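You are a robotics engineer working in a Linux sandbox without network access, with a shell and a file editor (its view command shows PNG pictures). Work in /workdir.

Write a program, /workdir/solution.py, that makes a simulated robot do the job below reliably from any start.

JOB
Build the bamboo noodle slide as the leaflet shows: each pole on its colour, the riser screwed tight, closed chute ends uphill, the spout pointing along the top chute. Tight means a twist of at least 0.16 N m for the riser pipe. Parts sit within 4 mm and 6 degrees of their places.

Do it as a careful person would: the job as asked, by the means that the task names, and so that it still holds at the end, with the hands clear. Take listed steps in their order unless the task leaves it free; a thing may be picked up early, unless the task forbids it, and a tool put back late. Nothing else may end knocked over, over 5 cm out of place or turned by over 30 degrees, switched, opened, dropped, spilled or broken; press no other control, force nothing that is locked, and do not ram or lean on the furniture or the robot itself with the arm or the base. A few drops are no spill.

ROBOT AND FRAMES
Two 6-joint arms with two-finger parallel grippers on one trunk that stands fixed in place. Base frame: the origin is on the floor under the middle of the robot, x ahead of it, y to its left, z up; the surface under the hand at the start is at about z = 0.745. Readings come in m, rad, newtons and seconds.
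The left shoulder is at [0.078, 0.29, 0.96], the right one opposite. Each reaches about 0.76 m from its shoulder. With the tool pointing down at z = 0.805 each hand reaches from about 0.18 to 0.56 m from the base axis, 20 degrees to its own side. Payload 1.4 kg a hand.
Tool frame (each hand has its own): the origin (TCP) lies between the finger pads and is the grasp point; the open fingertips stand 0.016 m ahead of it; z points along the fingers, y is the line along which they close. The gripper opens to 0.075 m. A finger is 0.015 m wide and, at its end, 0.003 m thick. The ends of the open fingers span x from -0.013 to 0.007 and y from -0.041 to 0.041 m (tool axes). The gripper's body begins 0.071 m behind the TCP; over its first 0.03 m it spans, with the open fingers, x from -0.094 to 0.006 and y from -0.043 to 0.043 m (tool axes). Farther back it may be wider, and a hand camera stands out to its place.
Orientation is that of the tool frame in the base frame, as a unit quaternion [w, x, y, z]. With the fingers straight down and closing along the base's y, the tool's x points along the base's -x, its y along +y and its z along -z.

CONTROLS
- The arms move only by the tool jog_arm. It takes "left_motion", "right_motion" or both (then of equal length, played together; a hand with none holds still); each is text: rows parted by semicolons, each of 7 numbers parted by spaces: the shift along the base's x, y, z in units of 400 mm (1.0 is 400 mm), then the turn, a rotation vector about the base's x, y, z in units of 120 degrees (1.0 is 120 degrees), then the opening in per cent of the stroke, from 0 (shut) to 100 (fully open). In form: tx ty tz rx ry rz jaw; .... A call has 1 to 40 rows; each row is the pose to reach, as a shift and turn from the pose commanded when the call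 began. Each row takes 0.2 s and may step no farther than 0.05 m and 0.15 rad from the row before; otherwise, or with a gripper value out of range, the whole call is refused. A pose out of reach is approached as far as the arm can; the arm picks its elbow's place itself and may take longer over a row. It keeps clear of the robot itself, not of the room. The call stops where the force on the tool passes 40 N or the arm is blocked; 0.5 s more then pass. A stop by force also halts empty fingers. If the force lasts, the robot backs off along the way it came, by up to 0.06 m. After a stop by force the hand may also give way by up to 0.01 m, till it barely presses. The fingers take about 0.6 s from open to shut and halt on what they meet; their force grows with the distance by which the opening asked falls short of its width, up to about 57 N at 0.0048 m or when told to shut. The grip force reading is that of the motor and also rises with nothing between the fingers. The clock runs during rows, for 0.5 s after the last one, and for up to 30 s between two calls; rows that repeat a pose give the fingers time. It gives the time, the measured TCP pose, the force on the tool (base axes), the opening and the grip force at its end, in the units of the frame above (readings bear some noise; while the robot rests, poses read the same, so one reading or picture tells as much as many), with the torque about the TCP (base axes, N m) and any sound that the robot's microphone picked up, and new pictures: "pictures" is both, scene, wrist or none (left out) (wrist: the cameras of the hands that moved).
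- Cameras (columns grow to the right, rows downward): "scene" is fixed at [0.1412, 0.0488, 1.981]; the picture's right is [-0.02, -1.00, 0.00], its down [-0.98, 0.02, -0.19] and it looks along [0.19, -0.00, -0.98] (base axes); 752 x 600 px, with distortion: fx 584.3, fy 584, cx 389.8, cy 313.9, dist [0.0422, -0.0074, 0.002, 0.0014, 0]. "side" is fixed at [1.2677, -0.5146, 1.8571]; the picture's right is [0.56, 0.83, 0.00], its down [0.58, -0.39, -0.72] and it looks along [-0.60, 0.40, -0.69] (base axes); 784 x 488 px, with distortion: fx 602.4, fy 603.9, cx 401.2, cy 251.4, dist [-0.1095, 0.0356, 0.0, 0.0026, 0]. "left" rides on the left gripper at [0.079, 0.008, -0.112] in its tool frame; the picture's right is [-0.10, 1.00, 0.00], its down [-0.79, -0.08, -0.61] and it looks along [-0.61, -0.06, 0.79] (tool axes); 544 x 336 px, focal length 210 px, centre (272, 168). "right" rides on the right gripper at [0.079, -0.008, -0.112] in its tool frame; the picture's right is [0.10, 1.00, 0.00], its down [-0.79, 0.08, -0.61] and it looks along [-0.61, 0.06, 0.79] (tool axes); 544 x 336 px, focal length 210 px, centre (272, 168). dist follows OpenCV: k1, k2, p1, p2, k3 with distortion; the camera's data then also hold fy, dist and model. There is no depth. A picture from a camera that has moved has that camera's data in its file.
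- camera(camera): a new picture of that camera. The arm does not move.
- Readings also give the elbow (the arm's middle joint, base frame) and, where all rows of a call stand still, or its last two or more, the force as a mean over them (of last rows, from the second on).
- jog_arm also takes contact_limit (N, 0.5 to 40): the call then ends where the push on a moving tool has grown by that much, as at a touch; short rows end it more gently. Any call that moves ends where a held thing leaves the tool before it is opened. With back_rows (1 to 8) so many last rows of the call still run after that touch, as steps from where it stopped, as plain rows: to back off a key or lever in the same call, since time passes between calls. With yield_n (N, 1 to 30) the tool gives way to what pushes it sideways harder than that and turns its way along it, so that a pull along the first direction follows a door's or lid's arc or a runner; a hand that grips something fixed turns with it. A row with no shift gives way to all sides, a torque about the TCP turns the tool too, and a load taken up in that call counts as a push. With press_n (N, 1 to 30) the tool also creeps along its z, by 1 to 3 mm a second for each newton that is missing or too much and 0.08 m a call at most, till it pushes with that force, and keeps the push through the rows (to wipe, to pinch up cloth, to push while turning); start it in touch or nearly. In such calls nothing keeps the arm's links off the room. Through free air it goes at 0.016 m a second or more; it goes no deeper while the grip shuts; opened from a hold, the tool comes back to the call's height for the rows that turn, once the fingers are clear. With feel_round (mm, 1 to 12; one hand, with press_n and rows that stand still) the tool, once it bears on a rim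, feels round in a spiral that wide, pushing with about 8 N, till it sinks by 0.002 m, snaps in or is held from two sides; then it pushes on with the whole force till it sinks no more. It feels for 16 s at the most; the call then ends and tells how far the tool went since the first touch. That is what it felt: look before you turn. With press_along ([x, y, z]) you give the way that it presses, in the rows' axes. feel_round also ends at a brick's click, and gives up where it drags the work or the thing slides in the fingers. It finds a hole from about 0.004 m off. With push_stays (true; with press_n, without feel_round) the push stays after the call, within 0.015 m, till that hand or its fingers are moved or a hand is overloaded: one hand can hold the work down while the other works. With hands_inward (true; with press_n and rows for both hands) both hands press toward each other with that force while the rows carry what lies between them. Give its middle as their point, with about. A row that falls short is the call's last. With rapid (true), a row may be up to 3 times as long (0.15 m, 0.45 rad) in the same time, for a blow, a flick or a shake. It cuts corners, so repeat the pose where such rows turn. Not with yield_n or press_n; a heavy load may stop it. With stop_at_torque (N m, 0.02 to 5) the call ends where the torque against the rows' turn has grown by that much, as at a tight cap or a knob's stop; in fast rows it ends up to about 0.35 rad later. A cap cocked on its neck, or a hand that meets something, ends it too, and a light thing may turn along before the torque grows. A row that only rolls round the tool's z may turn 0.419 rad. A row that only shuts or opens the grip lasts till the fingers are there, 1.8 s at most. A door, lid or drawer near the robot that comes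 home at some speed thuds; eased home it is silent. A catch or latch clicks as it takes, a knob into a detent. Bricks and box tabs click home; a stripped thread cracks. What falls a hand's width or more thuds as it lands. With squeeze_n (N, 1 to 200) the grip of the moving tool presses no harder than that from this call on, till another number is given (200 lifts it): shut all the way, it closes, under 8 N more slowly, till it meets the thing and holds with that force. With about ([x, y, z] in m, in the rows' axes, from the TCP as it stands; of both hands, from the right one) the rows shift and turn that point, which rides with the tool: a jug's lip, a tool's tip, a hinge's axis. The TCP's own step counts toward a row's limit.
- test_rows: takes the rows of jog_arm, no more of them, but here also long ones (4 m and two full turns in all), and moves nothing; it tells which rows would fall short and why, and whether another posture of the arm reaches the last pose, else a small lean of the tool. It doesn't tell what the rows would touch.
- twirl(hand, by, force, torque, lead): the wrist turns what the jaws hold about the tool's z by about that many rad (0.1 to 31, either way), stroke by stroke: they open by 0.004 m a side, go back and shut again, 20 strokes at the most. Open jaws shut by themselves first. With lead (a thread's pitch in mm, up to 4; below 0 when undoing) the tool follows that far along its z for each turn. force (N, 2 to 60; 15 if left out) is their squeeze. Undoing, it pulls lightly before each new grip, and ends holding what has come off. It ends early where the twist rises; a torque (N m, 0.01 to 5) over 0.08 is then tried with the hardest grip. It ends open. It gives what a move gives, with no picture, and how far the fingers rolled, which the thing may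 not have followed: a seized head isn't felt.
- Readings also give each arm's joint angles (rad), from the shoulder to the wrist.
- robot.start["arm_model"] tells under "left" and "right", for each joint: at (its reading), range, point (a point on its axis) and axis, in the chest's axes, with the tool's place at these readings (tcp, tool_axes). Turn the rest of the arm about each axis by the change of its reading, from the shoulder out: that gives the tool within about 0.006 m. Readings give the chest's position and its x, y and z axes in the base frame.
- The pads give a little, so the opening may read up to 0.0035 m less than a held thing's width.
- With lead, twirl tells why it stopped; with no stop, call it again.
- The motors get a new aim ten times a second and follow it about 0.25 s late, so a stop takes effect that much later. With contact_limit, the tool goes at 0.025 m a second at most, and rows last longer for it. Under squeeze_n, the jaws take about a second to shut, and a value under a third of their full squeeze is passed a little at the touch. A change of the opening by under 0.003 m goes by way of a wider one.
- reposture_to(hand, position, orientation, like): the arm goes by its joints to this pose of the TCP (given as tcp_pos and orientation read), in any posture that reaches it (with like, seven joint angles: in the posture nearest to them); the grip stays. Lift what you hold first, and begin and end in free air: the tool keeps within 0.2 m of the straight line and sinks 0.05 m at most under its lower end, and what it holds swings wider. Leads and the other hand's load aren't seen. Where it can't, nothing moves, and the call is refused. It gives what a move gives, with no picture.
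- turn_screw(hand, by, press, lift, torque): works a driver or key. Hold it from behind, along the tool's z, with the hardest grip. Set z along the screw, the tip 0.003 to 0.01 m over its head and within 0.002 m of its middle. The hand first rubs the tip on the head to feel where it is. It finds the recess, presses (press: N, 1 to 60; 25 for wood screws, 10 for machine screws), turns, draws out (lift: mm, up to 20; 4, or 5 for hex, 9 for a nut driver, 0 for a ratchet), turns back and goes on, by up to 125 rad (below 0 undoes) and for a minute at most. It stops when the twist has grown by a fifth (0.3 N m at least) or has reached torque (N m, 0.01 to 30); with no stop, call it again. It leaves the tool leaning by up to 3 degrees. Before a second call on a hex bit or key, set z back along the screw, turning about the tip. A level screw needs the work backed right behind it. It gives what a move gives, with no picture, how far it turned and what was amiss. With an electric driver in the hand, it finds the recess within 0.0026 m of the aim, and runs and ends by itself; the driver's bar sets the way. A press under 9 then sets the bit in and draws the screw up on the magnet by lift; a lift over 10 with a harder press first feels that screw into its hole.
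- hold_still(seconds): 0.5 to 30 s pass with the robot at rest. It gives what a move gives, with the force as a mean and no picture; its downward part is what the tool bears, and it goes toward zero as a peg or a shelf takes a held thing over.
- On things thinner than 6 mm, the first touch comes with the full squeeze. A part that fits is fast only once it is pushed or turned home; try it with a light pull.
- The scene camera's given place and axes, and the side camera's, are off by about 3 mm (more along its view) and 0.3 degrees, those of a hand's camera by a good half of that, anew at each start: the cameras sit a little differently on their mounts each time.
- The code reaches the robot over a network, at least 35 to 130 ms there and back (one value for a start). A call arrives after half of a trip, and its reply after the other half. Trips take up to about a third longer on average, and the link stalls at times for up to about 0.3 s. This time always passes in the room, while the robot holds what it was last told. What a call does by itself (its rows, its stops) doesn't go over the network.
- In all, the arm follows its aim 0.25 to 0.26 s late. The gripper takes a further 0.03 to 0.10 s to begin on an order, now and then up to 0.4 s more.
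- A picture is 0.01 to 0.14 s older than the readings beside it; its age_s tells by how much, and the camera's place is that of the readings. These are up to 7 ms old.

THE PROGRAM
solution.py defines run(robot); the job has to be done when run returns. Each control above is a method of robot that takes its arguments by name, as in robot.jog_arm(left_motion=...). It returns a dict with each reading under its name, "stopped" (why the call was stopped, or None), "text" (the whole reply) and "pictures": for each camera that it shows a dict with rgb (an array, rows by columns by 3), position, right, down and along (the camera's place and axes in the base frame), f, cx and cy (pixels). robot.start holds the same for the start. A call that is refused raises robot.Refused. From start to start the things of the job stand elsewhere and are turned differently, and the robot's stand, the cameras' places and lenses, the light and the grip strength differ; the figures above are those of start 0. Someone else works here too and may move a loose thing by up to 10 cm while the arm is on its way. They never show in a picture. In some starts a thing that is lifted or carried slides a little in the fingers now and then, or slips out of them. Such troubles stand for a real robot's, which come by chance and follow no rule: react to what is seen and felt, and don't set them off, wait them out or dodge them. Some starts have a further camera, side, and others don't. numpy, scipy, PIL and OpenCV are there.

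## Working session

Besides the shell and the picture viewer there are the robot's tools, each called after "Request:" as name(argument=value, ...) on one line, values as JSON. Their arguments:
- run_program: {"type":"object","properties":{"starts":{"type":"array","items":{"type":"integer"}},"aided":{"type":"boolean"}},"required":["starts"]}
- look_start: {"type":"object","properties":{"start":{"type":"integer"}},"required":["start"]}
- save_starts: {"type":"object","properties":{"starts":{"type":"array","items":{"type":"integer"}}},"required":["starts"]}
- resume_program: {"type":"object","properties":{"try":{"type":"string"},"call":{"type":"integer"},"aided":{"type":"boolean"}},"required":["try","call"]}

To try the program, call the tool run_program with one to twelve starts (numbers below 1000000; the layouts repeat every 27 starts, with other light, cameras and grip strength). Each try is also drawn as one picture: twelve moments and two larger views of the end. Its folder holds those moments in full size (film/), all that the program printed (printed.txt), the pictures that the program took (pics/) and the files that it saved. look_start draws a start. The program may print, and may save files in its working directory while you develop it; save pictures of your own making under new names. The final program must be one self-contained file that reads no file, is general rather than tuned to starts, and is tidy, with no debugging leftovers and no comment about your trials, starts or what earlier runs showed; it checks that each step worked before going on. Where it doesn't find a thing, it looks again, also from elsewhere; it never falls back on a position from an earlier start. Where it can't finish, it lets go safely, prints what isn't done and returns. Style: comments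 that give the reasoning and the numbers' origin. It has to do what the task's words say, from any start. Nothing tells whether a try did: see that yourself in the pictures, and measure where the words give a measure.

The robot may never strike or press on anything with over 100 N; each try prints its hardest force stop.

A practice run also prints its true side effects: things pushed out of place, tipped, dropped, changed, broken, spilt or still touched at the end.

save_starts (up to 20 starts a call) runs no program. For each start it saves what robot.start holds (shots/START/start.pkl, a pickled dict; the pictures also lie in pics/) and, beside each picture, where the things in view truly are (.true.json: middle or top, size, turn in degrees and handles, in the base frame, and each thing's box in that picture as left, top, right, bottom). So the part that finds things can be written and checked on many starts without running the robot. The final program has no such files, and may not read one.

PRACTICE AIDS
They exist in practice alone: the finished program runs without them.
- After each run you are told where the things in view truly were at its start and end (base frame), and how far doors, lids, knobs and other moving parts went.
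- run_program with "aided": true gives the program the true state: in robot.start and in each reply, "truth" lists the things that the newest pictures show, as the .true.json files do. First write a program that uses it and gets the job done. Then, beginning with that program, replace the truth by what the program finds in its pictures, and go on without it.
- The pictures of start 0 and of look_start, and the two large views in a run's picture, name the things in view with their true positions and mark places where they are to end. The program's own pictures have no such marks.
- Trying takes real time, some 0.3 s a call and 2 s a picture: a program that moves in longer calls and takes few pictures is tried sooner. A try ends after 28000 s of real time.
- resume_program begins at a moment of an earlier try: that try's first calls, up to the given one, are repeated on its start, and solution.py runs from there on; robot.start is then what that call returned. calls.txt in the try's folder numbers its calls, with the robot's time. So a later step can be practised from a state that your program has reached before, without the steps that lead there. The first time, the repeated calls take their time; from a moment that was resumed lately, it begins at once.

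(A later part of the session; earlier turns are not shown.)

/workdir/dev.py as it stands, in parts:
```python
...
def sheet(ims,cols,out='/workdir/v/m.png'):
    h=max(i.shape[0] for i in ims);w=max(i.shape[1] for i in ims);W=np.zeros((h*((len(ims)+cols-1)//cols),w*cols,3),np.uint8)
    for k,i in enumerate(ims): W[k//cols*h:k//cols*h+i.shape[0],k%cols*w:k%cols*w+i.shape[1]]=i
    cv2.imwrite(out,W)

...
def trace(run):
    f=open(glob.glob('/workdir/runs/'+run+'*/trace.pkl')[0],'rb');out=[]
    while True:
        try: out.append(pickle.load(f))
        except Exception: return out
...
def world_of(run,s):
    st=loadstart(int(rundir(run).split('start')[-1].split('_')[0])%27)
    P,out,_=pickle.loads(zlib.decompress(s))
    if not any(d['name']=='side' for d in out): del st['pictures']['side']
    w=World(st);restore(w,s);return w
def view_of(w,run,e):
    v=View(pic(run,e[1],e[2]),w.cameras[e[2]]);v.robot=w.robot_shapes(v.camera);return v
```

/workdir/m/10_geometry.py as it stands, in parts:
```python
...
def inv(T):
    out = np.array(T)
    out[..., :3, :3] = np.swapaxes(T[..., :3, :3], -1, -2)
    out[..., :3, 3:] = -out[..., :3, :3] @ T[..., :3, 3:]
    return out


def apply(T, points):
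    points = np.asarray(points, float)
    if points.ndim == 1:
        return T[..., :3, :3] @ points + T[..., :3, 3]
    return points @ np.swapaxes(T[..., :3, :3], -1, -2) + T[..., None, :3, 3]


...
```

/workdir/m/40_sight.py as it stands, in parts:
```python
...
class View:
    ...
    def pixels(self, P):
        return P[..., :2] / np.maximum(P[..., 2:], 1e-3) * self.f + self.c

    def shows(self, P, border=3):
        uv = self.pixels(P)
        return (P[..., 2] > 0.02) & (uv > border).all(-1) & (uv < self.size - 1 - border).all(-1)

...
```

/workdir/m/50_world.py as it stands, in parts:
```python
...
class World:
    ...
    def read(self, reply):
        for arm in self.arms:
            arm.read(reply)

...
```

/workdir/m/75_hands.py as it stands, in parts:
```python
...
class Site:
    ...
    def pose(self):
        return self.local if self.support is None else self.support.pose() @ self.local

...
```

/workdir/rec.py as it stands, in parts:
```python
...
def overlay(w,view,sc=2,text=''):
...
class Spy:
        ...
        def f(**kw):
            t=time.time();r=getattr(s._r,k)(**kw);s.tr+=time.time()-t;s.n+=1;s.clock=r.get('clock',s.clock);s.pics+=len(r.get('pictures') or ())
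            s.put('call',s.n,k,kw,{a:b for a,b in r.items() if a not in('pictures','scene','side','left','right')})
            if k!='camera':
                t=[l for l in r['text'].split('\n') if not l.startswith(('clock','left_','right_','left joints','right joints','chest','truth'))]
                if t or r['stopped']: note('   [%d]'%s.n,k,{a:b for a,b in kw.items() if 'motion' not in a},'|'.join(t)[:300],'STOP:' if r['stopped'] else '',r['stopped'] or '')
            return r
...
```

```bash
cd /workdir; for f in build.py rec.py x/common.py x/e1.py x/e2.py dev.py ov.py zoom.py chk.py dims.py stiff.py; do echo "#### $f"; cat $f; done
```

```text
#### build.py
"""python3 build.py [tail.py [try call]]"""
import sys,glob,pickle,base64
src='\n\n'.join(open(f).read().rstrip('\n')+'\n' for f in sorted(glob.glob('/workdir/m/[1-9]*.py')))
if len(sys.argv)>1:
    src+='\n'+open('/workdir/rec.py').read()
    res=None
    if len(sys.argv)>2:
        f=open(glob.glob('/workdir/runs/'+sys.argv[2]+'*/trace.pkl')[0],'rb')
        while True:
            e=pickle.load(f)
            if e[0]=='mark' and (str(e[1])==sys.argv[3] or e[2]==sys.argv[3]): break
        res=(e[1],base64.b64encode(e[3]).decode());print('resume at call',e[1],e[2])
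    src+='\nRESUME=%r\n'%(res,)+open('/workdir/x/common.py').read()+open(sys.argv[1]).read()
open('/workdir/solution.py','w').write(src)
compile(src,'s','exec')
#### rec.py
# ---- development recorder
import pickle,time,os,base64,zlib
np.set_printoptions(precision=4,suppress=True,linewidth=170,legacy='1.25')
import re
def snap(w):
    nodes=w.belief.nodes;ix=lambda n:None if n is None else nodes.index(n);out=[]
    for n in nodes:
        d={k:v for k,v in n.__dict__.items() if k not in('belief','kind','parent','load','camera','index','found','lens')}
        for k in('parent','load'):
            if hasattr(n,k): d['@'+k]=ix(getattr(n,k))
        out.append(d)
    return zlib.compress(pickle.dumps((w.belief.P.astype(np.float64),out,{k:v for k,v in w.__dict__.items() if isinstance(v,(bool,int,float,str))})),1)
def restore(w,s):
    P,out,misc=pickle.loads(zlib.decompress(s));w.belief.P=P;nodes=w.belief.nodes;w.__dict__.update(misc)
    for n,d in zip(nodes,out):
        for k,v in d.items():
            if k[0]=='@': setattr(n,k[1:],None if v is None else nodes[v])
            else: setattr(n,k,v)
def overlay(w,view,sc=2,text=''):
    im=cv2.resize((255*(view.rgb[:,:,::-1]/255)**.7).astype(np.uint8),None,fx=sc,fy=sc,interpolation=cv2.INTER_CUBIC)
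    sh=w.scenery();rays=w.rays(view,sh)
    for i,(s,T) in enumerate(sh):
        t=Trace(rays,i,s,T)
        if t.count:
            t.scan(2);ok=(np.minimum(2.5*t.score,1)*np.exp(-(t.offset/1.3)**2)).max(1)>.4
            for u,o,tl in zip(t.uv,ok,t.telling): cv2.circle(im,tuple(int(v) for v in((u+.5)*sc-.5)*16),12,(255,255,0) if o else (255,0,255) if tl else (160,160,160),-1,cv2.LINE_AA,4)
    cv2.putText(im,text,(4,14),0,.5,(0,255,255),1)
    return im
class Spy:
    """counts calls and logs them"""
    def __init__(s,robot,n=0):
        s._r=robot;s.n=n;s.start=robot.start;s.Refused=robot.Refused;s.t0=time.time();s.tr=0;s.f=open('trace.pkl','wb');s.rig=None;s.clock=0;s.pics=0
    def put(s,*a): pickle.dump(a,s.f);s.f.flush()
    def __getattr__(s,k):
        def f(**kw):
            t=time.time();r=getattr(s._r,k)(**kw);s.tr+=time.time()-t;s.n+=1;s.clock=r.get('clock',s.clock);s.pics+=len(r.get('pictures') or ())
            s.put('call',s.n,k,kw,{a:b for a,b in r.items() if a not in('pictures','scene','side','left','right')})
            if k!='camera':
                t=[l for l in r['text'].split('\n') if not l.startswith(('clock','left_','right_','left joints','right joints','chest','truth'))]
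                if t or r['stopped']: note('   [%d]'%s.n,k,{a:b for a,b in kw.items() if 'motion' not in a},'|'.join(t)[:300],'STOP:' if r['stopped'] else '',r['stopped'] or '')
            return r
        return f
def spy_on(robot,n=0):
    global SPY
    SPY=Spy(robot,n);old=World.observe
    def observe(w,view):
        before=snap(w);v=old(w,view);SPY.put('look',SPY.n,view.camera.name,before,snap(w),{b.name+str(b.index.start):c for b,c in v.seen.items()});return v
    World.observe=observe
    return SPY
LOG=[]
def note(*a):
    if not LOG: LOG.append(open('log.txt','w'))
    print(re.sub(r'(\d\.\d{4})\d+',r'\1',' '.join(map(str,a))),file=LOG[0],flush=True)
def say(*a): note('[%d %.0fs]'%(SPY.n,SPY.clock),*a)
def mark(w,tag): SPY.put('mark',SPY.n,tag,snap(w));say('MARK',tag)
def done(): say('real %.0f s, robot calls %.0f s, %d pics'%(time.time()-SPY.t0,SPY.tr,SPY.pics))
#### x/common.py
def survey(rig):
    w=rig.world
    for arm in w.arms: rig.park(arm)
    find(w,w.board,[rig.shoot('scene')],area=((0.2, -0.25), (0.55, 0.4)))
    V=rig.look(*rig.fixed);mark(w,'parked')
    find_all(w,V);say([b.name for b in w.things if b.T is None])
    V=rig.look(*rig.fixed)
    L,R=w.arms
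    B=w.board.pose();K=w.rack.pose()
    for arm,ts in((L,[apply(B,(0,0.1,0.02)),apply(B,(0.05,0.4,0.02)),apply(B,(0.22,0.25,0.02)),apply(B,(0.2,0,0.02))]),(R,[apply(B,(0,-0.1,0.02)),apply(K,(-.2,0,.04)),apply(K,(0,-.14,.03)),apply(K,(.11,0,.03)),apply(K,(0.05,.14,.03))])):
        for t in ts:
            v=rig.glance(arm,t,far=.4);V+=v;say(arm.name,len(v),arm.errors[:6].round(3))
        rig.park(arm)
    find_all(w,V);say([b.name for b in w.things if b.T is None]);w.surveying=False;mark(w,'surveyed')
def begin(robot,cls):
    if RESUME:
        spy=spy_on(robot,RESUME[0])
        st=dict(robot.start);st['pictures']={c:robot.camera(camera=c)['pictures'][c] for c in ('scene','right','left','side')}
        spy.start=st;rig=cls(spy);restore(rig.world,base64.b64decode(RESUME[1]))
        for c in st['pictures']: rig.world.view(c,st['pictures'][c])
        return rig
    rig=cls(spy_on(robot));survey(rig);return rig
def direct(w,part,site):
    best=None
    for arm in w.arms:
        a,b=Holds(w,arm,part,part.pose()),Holds(w,arm,part,site.pose());c=a.best+b.best;g=c.argmin()
        say('plan',part.name,arm.name,a.best.min().round(2),b.best.min().round(2),c[g].round(2))
        if np.isfinite(c[g]) and(best is None or c[g]<best[0]): best=(c[g],hold_of(a,g),hold_of(b,g))
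    return best
#### x/e1.py
import traceback
def lower(rig,part,site,hold,squeeze=200,a=None):
    w=rig.world;arm=hold.arm
    tool,eyes=rig.hover(part,site,hold);mark(w,'hover '+part.name)
    f0=arm.force
    for h in (site.depth-.006,0,-.004,-.008):
        if h<0 or h>0.001 or h==0:
            st=rig.glide(arm,tool(h),contact_limit=10);m=site.miss(part)
            say('  down',round(h,4),m[:3,3]*1e3,m[:2,2]/DEG,arm.force,st)
            if st: break
    rig.look(*eyes);m=site.miss(part);say('  seen',m[:3,3]*1e3,m[:2,2]/DEG)
    rig.release(part,site,hold)
    v=rig.look(*eyes,*rig.fixed);m=site.miss(part);say('RESULT',part.name,m[:3,3]*1e3,m[:2,2]/DEG,heading(m)/DEG,[x.seen.get(part) for x in v])
def run(robot):
    rig=begin(robot,Hands);w=rig.world
    try:
        jobs=[(w.poles[c],Site(w.board,shift(*PEGS[c]),PEG_HIGH),200) for c in('red','blue')]
        jobs+=[(None,Site(w.poles['blue'],shift(z=POLE_LONG['blue']),PIN_HIGH),200),(w.tub,Site(w.board,shift(*TUB_SEAT),.0085),200),(w.strainer,Site(w.tub,shift(z=.03),.018),30)]
        for part,site,sq in jobs:
            try:
                for arm in w.arms: rig.park(arm)
                if part is None:
                    c=[(direct(w,f,site),f) for f in w.forks];p,part=min([x for x in c if x[0]],key=lambda x:x[0][0])
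                else: p=direct(w,part,site)
                if not p: continue
                mark(w,'take '+part.name);say(p[1].arm.name,p[1].grip.T[:3,2:].T)
                rig.take(part,p[1],sq);lower(rig,part,site,p[2])
            except Trouble: note(traceback.format_exc())
        for arm in w.arms: rig.park(arm)
    finally: done()
#### x/e2.py
import traceback
def closeups(rig,arm,target,through,n,near=.09,far=.14,axis=None,margin=.015):
    w=rig.world
    q=viewpoints(w,arm,np.asarray(target),near,far,margin,through=through,steep=-1 if axis is not None else .15,count=12000)
    d=unit(target-(arm.links(q)[:,6]@arm.camera.T)[:,:3,3])
    if axis is not None: k=d@axis>.6;q,d=q[k],d[k]
    say('closeups',len(q))
    if not len(q): return
    pick=[int(np.argmax(d@axis)) if axis is not None else int(np.argmax(d[:,2]))]
    while len(pick)<n: pick.append(int(np.argmin((d@d[pick].T).max(1))))
    for k in pick:
        if rig.travel_to_any(arm,q[k:k+1]): rig.look(arm.name)
def show(rig,part,arm):
    w=rig.world;h=Holds(w,arm,part,part.pose());g=h.best.argmin();hold=hold_of(h,g);at=part.pose()@part.kind.copies[hold.copy]
    rig.take(part,hold);other=w.other(arm)
    rng=np.random.default_rng(0);n=6000
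    T=shift(rng.uniform(.3,.5,n),rng.uniform(-.15,.1,n),rng.uniform(1.05,1.2,n))@aim(rng.uniform(-1,2,n),rng.uniform(0,2.4,n),rng.uniform(-2,2,n))
    q,ok=arm.solve(T,.15);ok[ok]=Room(w,arm).gap(q[ok],arm.width,load_balls(arm))>.035
    want=unit(np.array([.45,-1,0]));s=np.where(ok,(T@part.T)[:,:3,2]@want,-9)
    rig.travel_to_any(arm,q[np.argsort(-s)]);rig.look(arm.name);mark(w,'show '+part.name)
    closeups(rig,other,part.pose()[:3,3],[part],3,axis=part.pose()[:3,2])
    rig.park(other)
    return hold,at
def run(robot):
    rig=begin(robot,Hands);w=rig.world;L,R=w.arms
    try:
        B=w.board.pose()
        for at in (STUD,PEGS['yellow'],PEGS['white']): closeups(rig,L,apply(B,(*at,.012)),[w.board],3)
        closeups(rig,L,apply(B,(*POST,.08)),[w.board],2,far=.16)
        closeups(rig,L,apply(w.strainer.pose(),(0,0,.02)),[w.strainer],3,.12,.18)
        closeups(rig,L,apply(w.chutes['short'].pose(),(-.08,0,.02)),[w.chutes['short']],3,.1,.16)
        closeups(rig,L,apply(w.chutes['medium'].pose(),(.12,0,.02)),[w.chutes['medium']],2,.1,.16)
        rig.park(L)
        for c in('white','blue','black'): closeups(rig,R,apply(w.poles[c].pose(),(0,0,POLE_LONG[c])),[w.poles[c]],2)
        closeups(rig,R,apply(w.riser.pose(),(0,0,RISER_LONG)),[w.riser],2)
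        closeups(rig,R,apply(w.spout.pose(),(.02,0,.02)),[w.spout],3,.11,.16)
        rig.park(R);mark(w,'closeups')
        f=min(w.forks,key=lambda f:Holds(w,R,f,f.pose()).best.min())
        for part in(f,w.spout):
            hold,at=show(rig,part,R)
            rig.travel(R,R.solve(shift(z=.04)@at@inv(part.T))[0]);rig.glide(R,shift(z=-.001)@at@inv(part.T));rig.release(part,Site(None,at,0),hold);rig.park(R)
        mark(w,'pipes')
        hold,at=show(rig,w.poles['blue'],R);part=w.poles['blue']
        at=w.board.pose()@shift(0,-.06)@turn(2,heading(at))
        rig.travel(R,R.solve(shift(z=.04)@at@inv(part.T))[0]);rig.glide(R,shift(z=0)@at@inv(part.T));rig.release(part,Site(None,at,0),hold);rig.park(R)
        closeups(rig,R,apply(w.rack.pose(),(*RACK_SLOTS['blue'],.04)),[w.rack],2)
        show(rig,w.riser,R)
        closeups(rig,L,apply(w.rack.pose(),(*RACK_SLOTS['riser'],.04)),[w.rack],2,far=.22)
    except Trouble: note(traceback.format_exc())
    finally: done()
#### dev.py
import glob,pickle,json,time,sys
for f in sorted(glob.glob('/workdir/m/[1-8]*.py')): exec(compile(open(f).read(),f,'exec'))
exec(open('/workdir/rec.py').read());exec(open('/workdir/aid.py').read())
def loadstart(s): return pickle.load(open(f'/workdir/shots/{s}/start.pkl','rb'))
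def truth(s):
    T={}
    for f in glob.glob(f'/workdir/shots/{s}/pics/*.true.json'):
        for t in json.load(open(f))['things']: T[(t['name'],tuple(t['centre']))]=t
    return list(T.values())
def sheet(ims,cols,out='/workdir/v/m.png'):
    h=max(i.shape[0] for i in ims);w=max(i.shape[1] for i in ims);W=np.zeros((h*((len(ims)+cols-1)//cols),w*cols,3),np.uint8)
    for k,i in enumerate(ims): W[k//cols*h:k//cols*h+i.shape[0],k%cols*w:k%cols*w+i.shape[1]]=i
    cv2.imwrite(out,W)

import functools
@functools.cache
def trace(run):
    f=open(glob.glob('/workdir/runs/'+run+'*/trace.pkl')[0],'rb');out=[]
    while True:
        try: out.append(pickle.load(f))
        except Exception: return out
def rundir(run): return glob.glob('/workdir/runs/'+run+'*')[0]
_P={}
def pic(run,n,cam):
    if (run,cam) not in _P:
        calls=[e[1] for e in trace(run) if e[0]=='call' and e[2]=='camera' and e[3]['camera']==cam]
        fs=sorted(glob.glob('%s/pics/*_%s.png'%(rundir(run),cam)),key=lambda f:int(f.split('/')[-1].split('_')[0]))
        _P[run,cam]=dict(zip(calls,fs[len(fs)-len(calls):]))
    p=_P[run,cam][n][:-4];d=json.load(open(p+'.json'));d['rgb']=cv2.imread(p+'.png')[:,:,::-1];return d
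def world_of(run,s):
    st=loadstart(int(rundir(run).split('start')[-1].split('_')[0])%27)
    P,out,_=pickle.loads(zlib.decompress(s))
    if not any(d['name']=='side' for d in out): del st['pictures']['side']
    w=World(st);restore(w,s);return w
def view_of(w,run,e):
    v=View(pic(run,e[1],e[2]),w.cameras[e[2]]);v.robot=w.robot_shapes(v.camera);return v
#### ov.py
"""python3 ov.py run cols scale call... : overlays after the looks (call numbers, or a-b ranges; suffix :cam filter)"""
exec(open('dev.py').read())
run,cols,sc=sys.argv[1],int(sys.argv[2]),float(sys.argv[3]);L=[e for e in trace(run) if e[0]=='look'];ims=[]
for a in sys.argv[4:]:
    a,_,cam=a.partition(':');a,_,b=a.partition('-');b=b or a
    for e in L:
        if int(a)<=e[1]<=int(b) and (not cam or e[2] in cam.replace('w','left right')):
            w=world_of(run,e[4]);v=view_of(w,run,e);im=overlay(w,v,sc,'%d %s'%e[1:3])
            if e[2] in('left','right'): im=im[::-1,::-1].copy();cv2.putText(im,'%d %s'%e[1:3],(4,14),0,.5,(0,255,255),1)
            ims.append(im)
sheet(ims,cols)
#### zoom.py
"""python3 zoom.py run cols half scale body z call... : crops around a point on a body, plain and with overlay"""
exec(open('dev.py').read())
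run,cols,half,sc,name,z=sys.argv[1],int(sys.argv[2]),int(sys.argv[3]),float(sys.argv[4]),sys.argv[5],float(sys.argv[6]);L=[e for e in trace(run) if e[0]=='look'];ims=[]
for a in sys.argv[7:]:
    plain=a.endswith('p');a=a.rstrip('p');a,_,b=a.partition('-');b=b or a
    for e in L:
        if int(a)<=e[1]<=int(b):
            w=world_of(run,e[4]);v=view_of(w,run,e)
            B=[x.load for x in w.arms if x.load] if name=='load' else [x for x in w.things if x.name.startswith(name)]
            if not B: continue
            P=apply(inv(v.T)@B[0].pose(),(0,0,z))
            if not v.shows(P): continue
            im=cv2.resize((255*(v.rgb[:,:,::-1]/255)**.7).astype(np.uint8),None,fx=sc,fy=sc,interpolation=cv2.INTER_CUBIC) if plain else overlay(w,v,sc)
            h=int(half*sc);im=cv2.copyMakeBorder(im,h,h,h,h,0);u=(v.pixels(P)*sc).astype(int);im=im[u[1]:u[1]+2*h,u[0]:u[0]+2*h]
            if e[2] in('left','right'): im=im[::-1,::-1].copy()
            cv2.putText(im,'%d %s'%e[1:3],(4,14),0,.5,(0,255,255),1);ims.append(im)
sheet(ims,cols)
#### chk.py
exec(open('dev.py').read())
for run in sys.argv[1:]:
    m=[e for e in trace(run) if e[0]=='mark' and e[2]=='surveyed'][0];w=world_of(run,m[3]);P=true_poses(w,truth(int(run.split('start')[1])%27));o=[]
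    off=np.median([w.poles[c].pose()[:3,3]-P[w.poles[c]][:3,3] for c in PEGS],0)
    for b in w.things:
        if b.T is None: o.append(b.name+':MISSING');continue
        if b in P or b.name=='fork':
            c=[T for k,T in P.items() if k.name==b.name];T=min(c,key=lambda T:norm(T[:3,3]-b.pose()[:3,3]))
            d=norm(T[:3,3]+off-b.pose()[:3,3])*1e3;a=abs(wrap(heading(T)-heading(b.pose()),b.kind.period))/DEG if b.kind.period else 0
            if d>2.5 or a>2: o.append('%s:%.0fmm/%.0fdeg'%(b.name,d,a))
    print(run,(off*1e3).round(1),o)
#### dims.py
exec(open('dev.py').read())
import scipy.optimize as so
def gather(runs,cams=('left','right','scene','side'),lo=0,hi=1e9,step=1):
    D=[]
    for run in runs:
        for e in [e for e in trace(run) if e[0]=='look' and e[2] in cams and lo<=e[1]<=hi][::step]:
            w=world_of(run,e[4]);D.append((w,view_of(w,run,e)))
    return D
def hits(D,get,shape,free=None):
    tot=n=0
    for w,v in D:
        for b in get(w):
            if b.T is None: continue
            t=Trace(w.rays(v,[(shape,b.pose())]+w.scenery([b])),0,shape,b.pose())
            if t.count>7:
                t.scan(3);y=np.zeros(7)
                if free is not None:
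                    A=adjoint(inv(v.T)@b.pose());y=align([t],[A],free,np.zeros(6),3)[2][0]
                c=(np.minimum(2.5*t.score,1)*np.exp(-((t.offset-(t.J@y)[:,None])/.8)**2)).max(1);tot+=c.sum();n+=len(c)
    return tot-.5*n,tot/max(n,1)
def scan(D,get,make,p,steps,free=None,rounds=2):
    p=dict(p)
    for r in range(rounds):
        for k,s in steps.items():
            vals=p[k]+s*np.arange(-3,4)/(1+r);h=[hits(D,get,make(**{**p,k:x}),free) for x in vals];i=int(np.argmax([a for a,_ in h]));p[k]=vals[i]
            print(k,round(p[k],4),np.round([a for a,_ in h]).astype(int),round(h[i][1],3),flush=True)
    return p
#### stiff.py
exec(open('dev.py').read())
def commands(runs,s):
    st=loadstart(s);w=World(st);out=[]
    cmd={a.name:a.as_read(a.q) for a in w.arms}
    for a in w.arms: a.errors[:]=0
    for run,hi in runs:
        for e in trace(run):
            if e[0]=='call' and e[2]=='jog_arm' and e[1]<=hi:
                w.read(e[4])
                for a in w.arms:
                    a.errors[:]=0
                    if a.name+'_motion' in e[3]:
                        r=np.array(e[3][a.name+'_motion'].split(';')[-1].split(),float);C=cmd[a.name]
                        cmd[a.name]=pose(Rotation.from_rotvec(r[3:6]*120*DEG).as_matrix()@C[:3,:3],C[:3,3]+r[:3]*.4)
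                        F=a.chain(a.q);J=adjoint(shift(*-F[6][:3,3]))@a.screws(F)
                        out.append((e[1],a.name,a.solve(cmd[a.name])[0]-a.q,-J.T@np.r_[a.force,a.moment],a.q.copy(),e[4]['stopped'],a.solve(cmd[a.name])[0]))
    return out
if __name__=='__main__':
    o=commands([('009_start0',28),('010_start0',999)],0)
    for n,h,e,t,q,s,_ in o:
        if 50<=n<=65 or 100<=n<=114 or 190<n<198: print(n,h,(e*1e3).round(1),t.round(2))
    for h in('left','right'):
        E=np.array([x[2] for x in o if x[1]==h]);T=np.array([x[3] for x in o if x[1]==h])
        print(h,np.array([np.polyfit(E[:,j],T[:,j],1) for j in range(6)]).T,np.array([np.corrcoef(E[:,j],T[:,j])[0,1] for j in range(6)]))
```

```bash
cd /workdir; cat aid.py; cut -c1-200 runs/011_start0/log.txt | tail -75; ls runs/011_start0 runs/011_start0/pics | head -20; python3 - <<'E'
exec(open('dev.py').read())
print([(e[1],e[2][0]) for e in trace('011_start0') if e[0]=='look'])
E
```

```text
def true_poses(w,tr):
    """upright things only"""
    out={};k=0
    for t in tr:
        n=t['name'];c=t['centre'];a=t['yaw']*DEG;z=t['foot_top_z'][0]
        if n=='slide board': out[w.board]=shift(c[0],c[1],.763)@turn(2,a+PI/2)@shift(-.008)
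        elif 'pole' in n: out[w.poles[n.split()[0]]]=shift(c[0],c[1],z)
        elif n=='chute fork': out[w.forks[k]]=shift(c[0],c[1],z)@turn(2,a);k+=1
        elif 'chute' in n: out[w.chutes[n.split()[0]]]=shift(c[0],c[1],z)@turn(2,a)
        elif 'spout' in n: out[w.spout]=shift(c[0],c[1],z)@turn(2,a)@shift(-.0265)
        elif 'tub' in n: out[w.tub]=shift(c[0],c[1],z)
    return out
def from_truth(w,tr):
    P=true_poses(w,tr)
    if all(p in P for p in w.poles.values()):
        d=P[w.poles['blue']][:3,3]+P[w.poles['yellow']][:3,3]-P[w.poles['white']][:3,3]-P[w.poles['black']][:3,3]
        c=sum(P[w.poles[k]][:3,3] for k in('blue','yellow','white','black'))/4
        P[w.rack]=shift(c[0],c[1],TABLE_Z)@turn(2,math.atan2(d[1],d[0])-PI/2);P[w.riser]=P[w.rack]@shift(.03,0,.02)
    for b,T in P.items(): b.put(None,T,np.zeros((6,6)));b.loosen(b.lying(.001,.01))
    return P
[5 9s] MARK parked
[5 9s] []
[9 24s] left 1 [ 0.004  0.007 -0.005  0.019  0.027 -0.043]
[11 26s] left 1 [ 0.002  0.006  0.     0.021  0.024 -0.042]
[13 28s] left 1 [ 0.004  0.002 -0.003  0.029  0.022 -0.038]
[15 31s] left 1 [ 0.007  0.    -0.007  0.037  0.024 -0.035]
[18 40s] right 1 [ 0.006 -0.007 -0.002 -0.027  0.037 -0.01 ]
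[20 42s] right 1 [ 0.007 -0.018  0.005 -0.023  0.04  -0.009]
[22 44s] right 1 [ 0.012 -0.01   0.007 -0.029  0.042 -0.003]
[24 47s] right 1 [ 0.011 -0.01   0.003 -0.026  0.04  -0.006]
[26 50s] right 1 [ 0.009 -0.01   0.006 -0.029  0.038 -0.007]
[27 55s] []
[27 55s] MARK surveyed
[27 55s] closeups 1538
[34 74s] closeups 1588
[40 89s] closeups 1000
[46 108s] closeups 2689
[50 120s] closeups 2082
[57 140s] closeups 1253
[63 160s] closeups 788
[68 176s] closeups 902
[73 193s] closeups 897
[79 214s] closeups 834
[83 228s] closeups 1458
[89 244s] closeups 793
[98 275s] MARK closeups
[100 279s] pregrasp fork (77.6787, 79)
[102 282s] at [-0.0025  0.0006 -0.0017 -0.0039 -0.0097  0.0008]
[103 284s] at [ 0.0005 -0.0004  0.0005  0.0021  0.0023  0.0019] [-0.3 -0.1  0.6]
[104 285s] shut 0.0214 0.022 [ 0.22 -0.34  0.63] 56.9
[108 287s] lifted 0.0214 [-0.6 -0.6 -1.3] [-0.001   0.     -0.0005 -0.     -0.0032  0.0013] [(41.7962, 49), (3.9757, 4), (18.6622, 21)]
[111 297s] MARK show fork
[111 297s] closeups 327
[128 347s] pregrasp spout (40.7538, 77)
[130 351s] at [0.0011 0.0007 0.0001 0.0059 0.0066 0.0003]
[131 352s] at [-0.0003  0.0008  0.0002  0.0037  0.0018  0.0029] [ 0.7 -0.4 -0.5]
[132 353s] shut 0.0301 0.032 [ 0.02 -0.25  0.79] 57.1
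[136 355s] lifted 0.0301 [ 0.3 -0.7 -2.5] [ 0.0016 -0.      0.0007 -0.     -0.0031  0.0005] [(16.9686, 48), (10.7785, 16), None]
[139 363s] MARK show spout
[139 363s] closeups 338
[154 404s] MARK pipes
[156 410s] pregrasp blue pole (128.5858, 146)
[158 413s] at [ 0.0026  0.0018 -0.0018  0.0014  0.0041 -0.0008]
[162 417s] at [ 0.0007 -0.0003  0.0009 -0.0011  0.0039 -0.0056] [ 1.6  1.1 -1.1]
[163 418s] shut 0.0281 0.03 [0.21 0.23 0.16] 57.1
[167 420s] lifted 0.0281 [-4.5 -3.8 -2.4] [-0.001   0.0001 -0.0013 -0.0003 -0.0024  0.0006] [(101.4682, 141), None, (19.6273, 32)]
[169 425s] MARK show blue pole
[169 425s] closeups 576
[183 464s] closeups 258
[189 487s] pregrasp riser (87.4896, 125)
[191 490s] at [ 0.0017 -0.0026 -0.0017 -0.0026  0.0015  0.0023]
[193 492s] at [-0.0007 -0.0006  0.0003  0.0021 -0.0024 -0.0001] [ 1.6 -0.8  0.8]
[194 493s] shut 0.0311 0.031 [ 3.27 -0.19  1.85] 57.1
[198 496s] lifted 0.0311 [ 2.1 -1.   0.3] [-0.0004 -0.     -0.0008 -0.0023  0.0006  0.0066] [(50.4503, 93), (9.6387, 10), (13.0686, 22)]
[200 502s] MARK show riser
[200 502s] closeups 828
[208 521s] closeups 12
[208 521s] real 391 s, robot calls 345 s, 85 pics
runs/011_start0:
calls.txt
film
film.png
log.txt
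pics
printed.txt
solution.py
trace.pkl

runs/011_start0/pics:
000_left.json
000_left.png
000_right.json
000_right.png
000_scene.json
000_scene.png
000_side.json
000_side.png
004_scene.json
[(4, 's'), (5, 's'), (6, 's'), (7, 's'), (9, 'l'), (11, 'l'), (13, 'l'), (15, 'l'), (18, 'r'), (20, 'r'), (22, 'r'), (24, 'r'), (26, 'r'), (29, 'l'), (31, 'l'), (34, 'l'), (36, 'l'), (38, 'l'), (40, 'l'), (42, 'l'), (44, 'l'), (46, 'l'), (48, 'l'), (50, 'l'), (52, 'l'), (54, 'l'), (57, 'l'), (59, 'l'), (61, 'l'), (63, 'l'), (65, 'l'), (67, 'l'), (70, 'r'), (73, 'r'), (76, 'r'), (79, 'r'), (81, 'r'), (83, 'r'), (86, 'r'), (89, 'r'), (91, 'r'), (93, 'r'), (96, 'r'), (100, 'r'), (102, 'r'), (106, 'r'), (107, 's'), (108, 's'), (111, 'r'), (113, 'l'), (115, 'l'), (117, 'l'), (124, 'r'), (128, 'r'), (130, 'r'), (134, 'r'), (135, 's'), (136, 's'), (139, 'r'), (141, 'l'), (143, 'l'), (145, 'l'), (152, 'r'), (156, 'r'), (158, 'r'), (165, 'r'), (166, 's'), (167, 's'), (169, 'r'), (172, 'l'), (174, 'l'), (176, 'l'), (181, 'r'), (185, 'r'), (187, 'r'), (189, 'r'), (191, 'r'), (196, 'r'), (197, 's'), (198, 's'), (200, 'r'), (203, 'l'), (205, 'l'), (207, 'l')]
```

```bash
cd /workdir; cat > crop.py <<'E'
"""python3 crop.py run cols half scale spec...  spec = calls[p]@body,x,y,z (mm)"""
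exec(open('dev.py').read())
run,cols,half,sc=sys.argv[1],int(sys.argv[2]),int(sys.argv[3]),float(sys.argv[4]);L=[e for e in trace(run) if e[0]=='look'];ims=[]
for a in sys.argv[5:]:
    a,at=a.split('@');name,*xyz=at.split(',');xyz=np.array(xyz,float)/1e3
    plain=a.endswith('p');a=a.rstrip('p');a,_,b=a.partition('-');b=b or a
    for e in L:
        if int(a)<=e[1]<=int(b):
            w=world_of(run,e[4]);v=view_of(w,run,e)
            B=[x.load for x in w.arms if x.load] if name=='load' else [x for x in w.things if x.name.startswith(name)]
            if not B: continue
            P=apply(inv(v.T)@B[0].pose(),xyz)
            if not v.shows(P): continue
            im=cv2.resize((255*(v.rgb[:,:,::-1]/255)**.7).astype(np.uint8),None,fx=sc,fy=sc,interpolation=cv2.INTER_CUBIC) if plain else overlay(w,v,sc)
            h=int(half*sc);im=cv2.copyMakeBorder(im,h,h,h,h,0);u=(v.pixels(P)*sc).astype(int);im=im[u[1]:u[1]+2*h,u[0]:u[0]+2*h]
            if e[2] in('left','right'): im=im[::-1,::-1].copy()
            cv2.putText(im,'%d %s %.2fmm/px'%(e[1],e[2][0],P[2]/v.f[0]*1e3),(4,14),0,.5,(0,255,255),1);ims.append(im)
sheet(ims,cols)
E
python3 crop.py 011_start0 5 40 4 29-34p@board,88,184.5,12 36-40p@board,88,98.5,12 113-117p@load,0,0,0 141-145p@load,0,0,0 172-176p@load,0,0,0 203-207p@load,0,0,0 185-187p@rack,-30,60,30 && echo ok
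```

```text
ok
```

View /workdir/v/m.png

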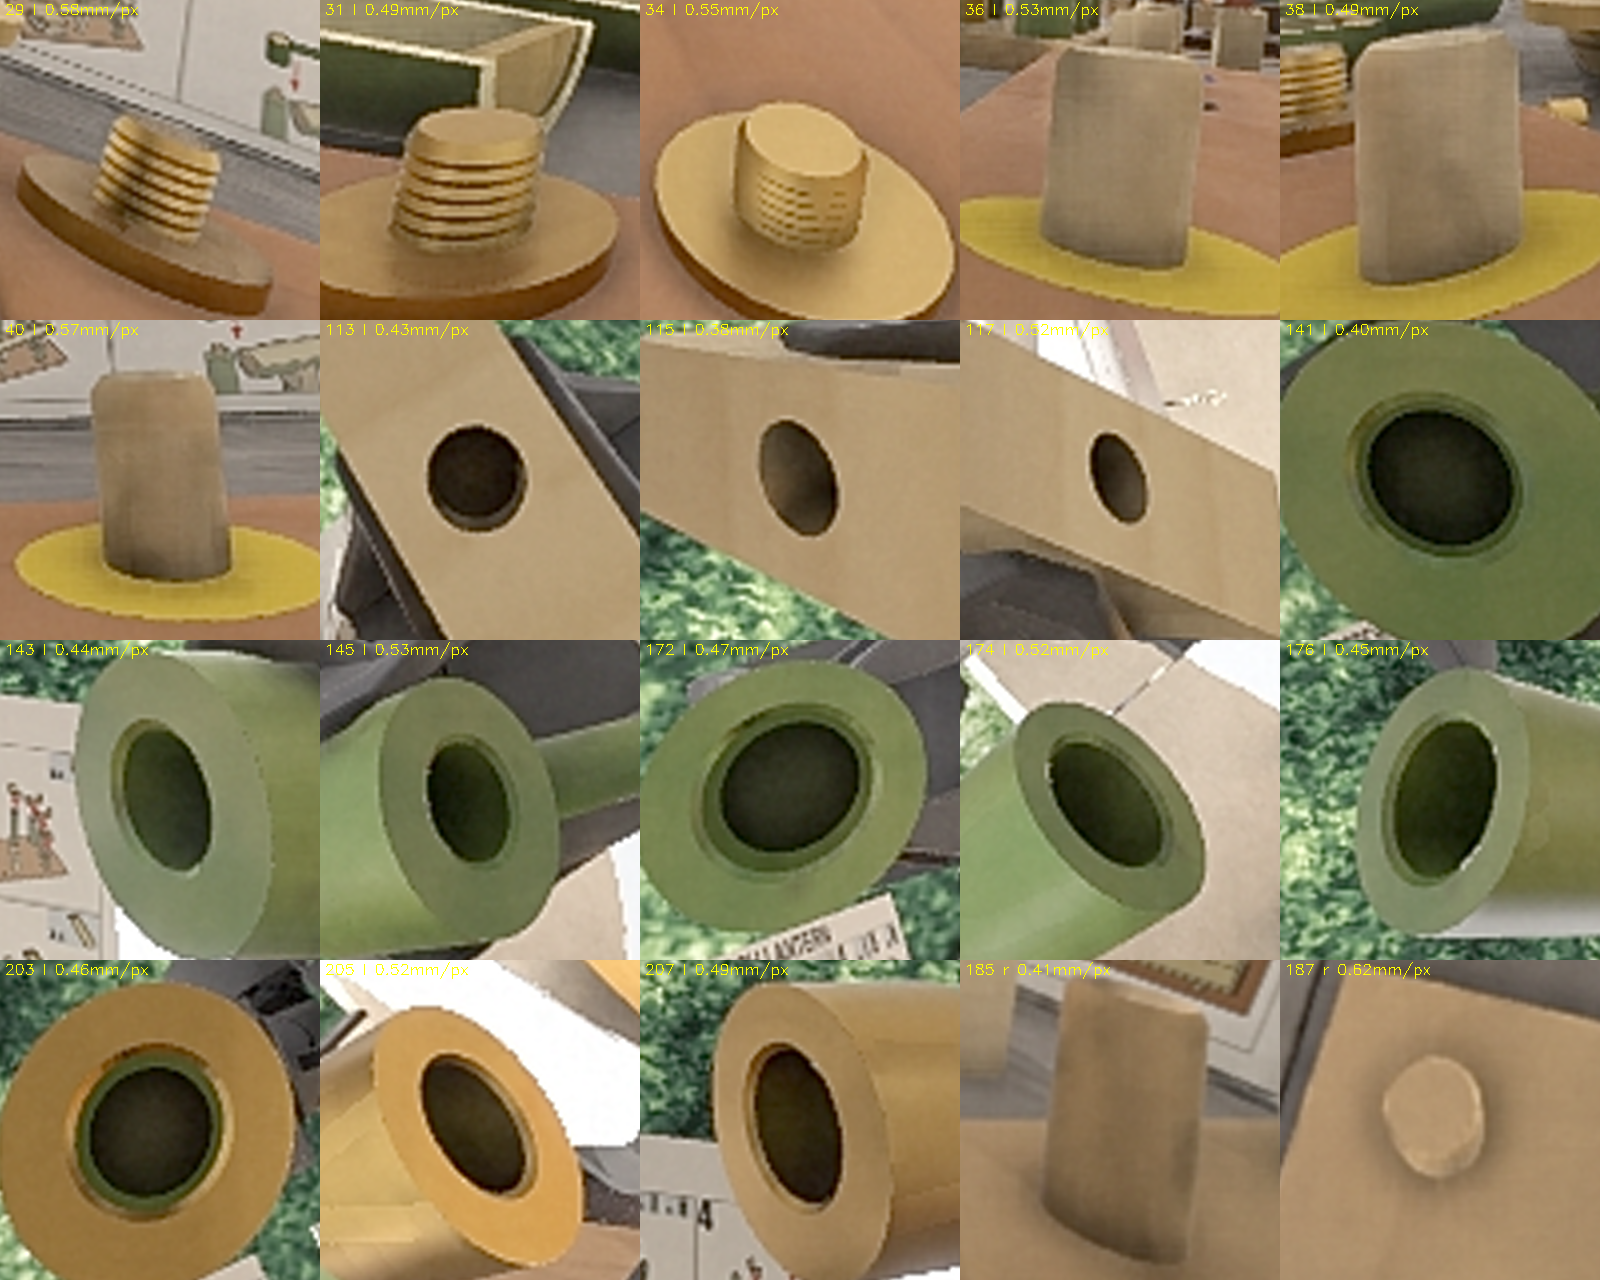

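```bash
cd /workdir; python3 crop.py 011_start0 5 50 3 70-73p@white,0,0,120 76-79p@blue,0,0,130 81-83@black,0,0,176 86-89p@riser,0,0,260 86-89@riser,0,0,260 91-96@spout,15,0,20 48-50p@board,-78,0,80 48-50@board,-78,0,80 36-40@board,88,98.5,12  && echo ok
```

```text
ok
```

View /workdir/v/m.png

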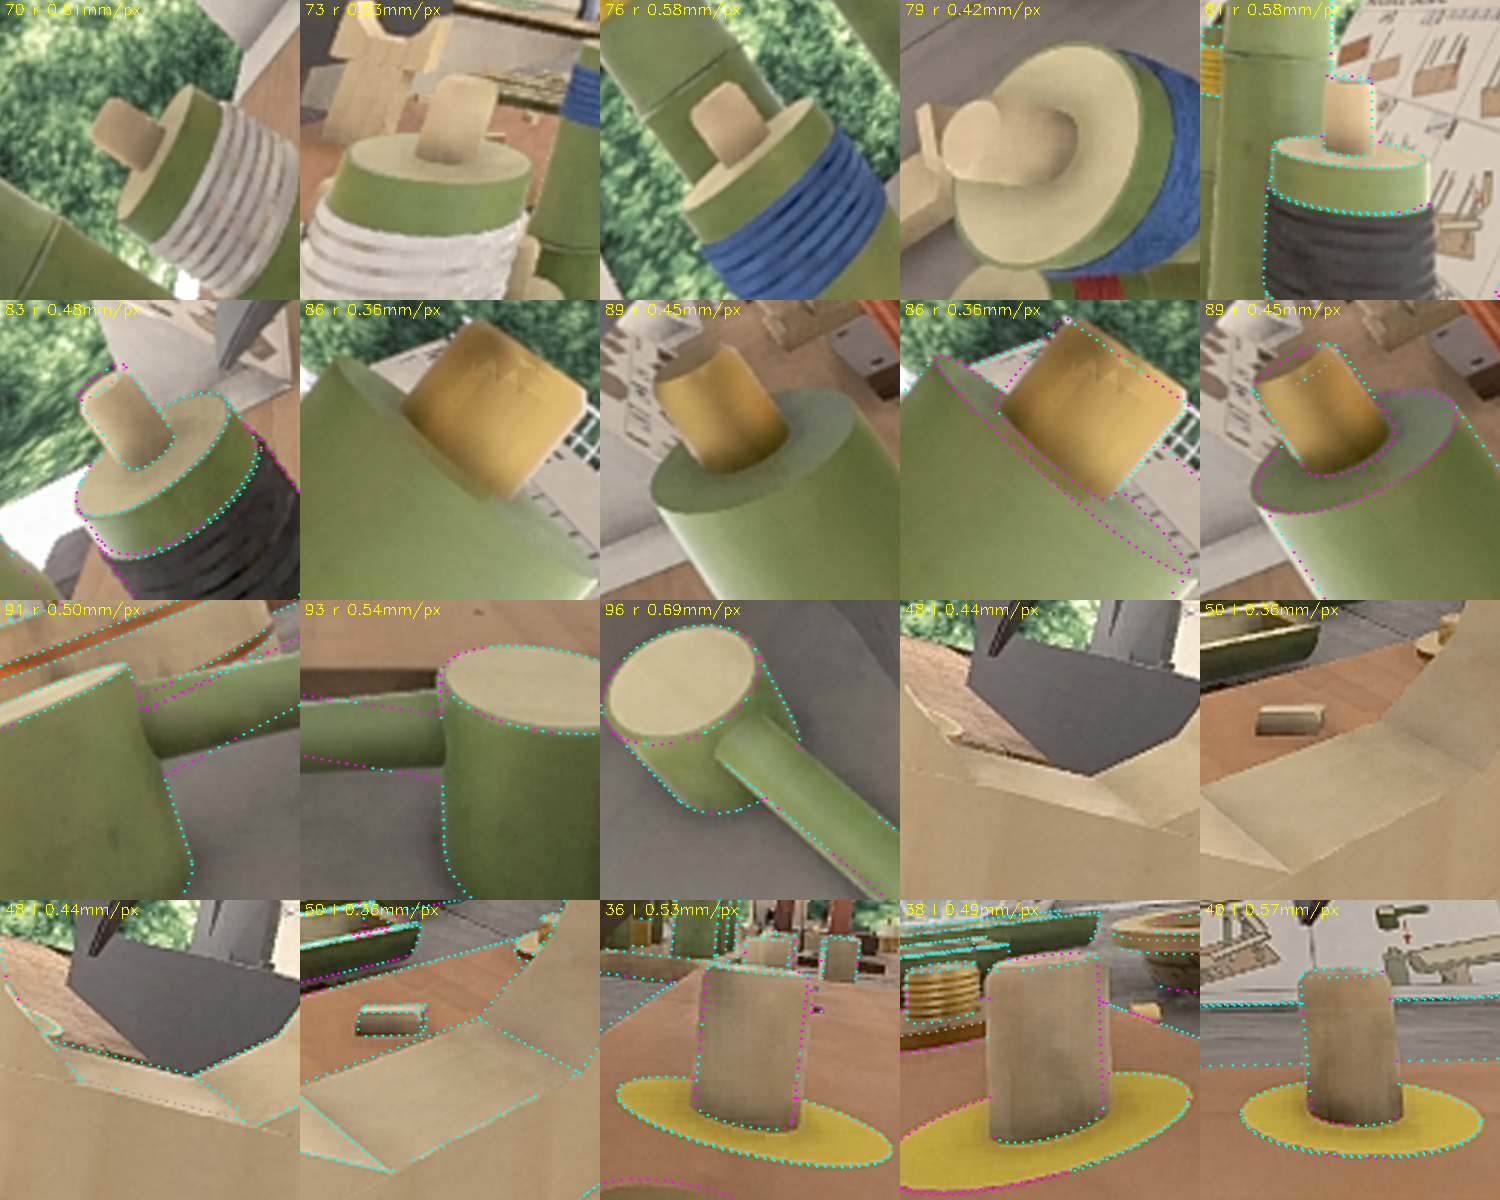

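```bash
cd /workdir; python3 crop.py 011_start0 3 110 2.4 52-57@strainer,0,0,15 59-63@short,-75,0,15 65-67@medium,115,0,15 96@spout,25,0,20 && echo ok
```

```text
ok
```

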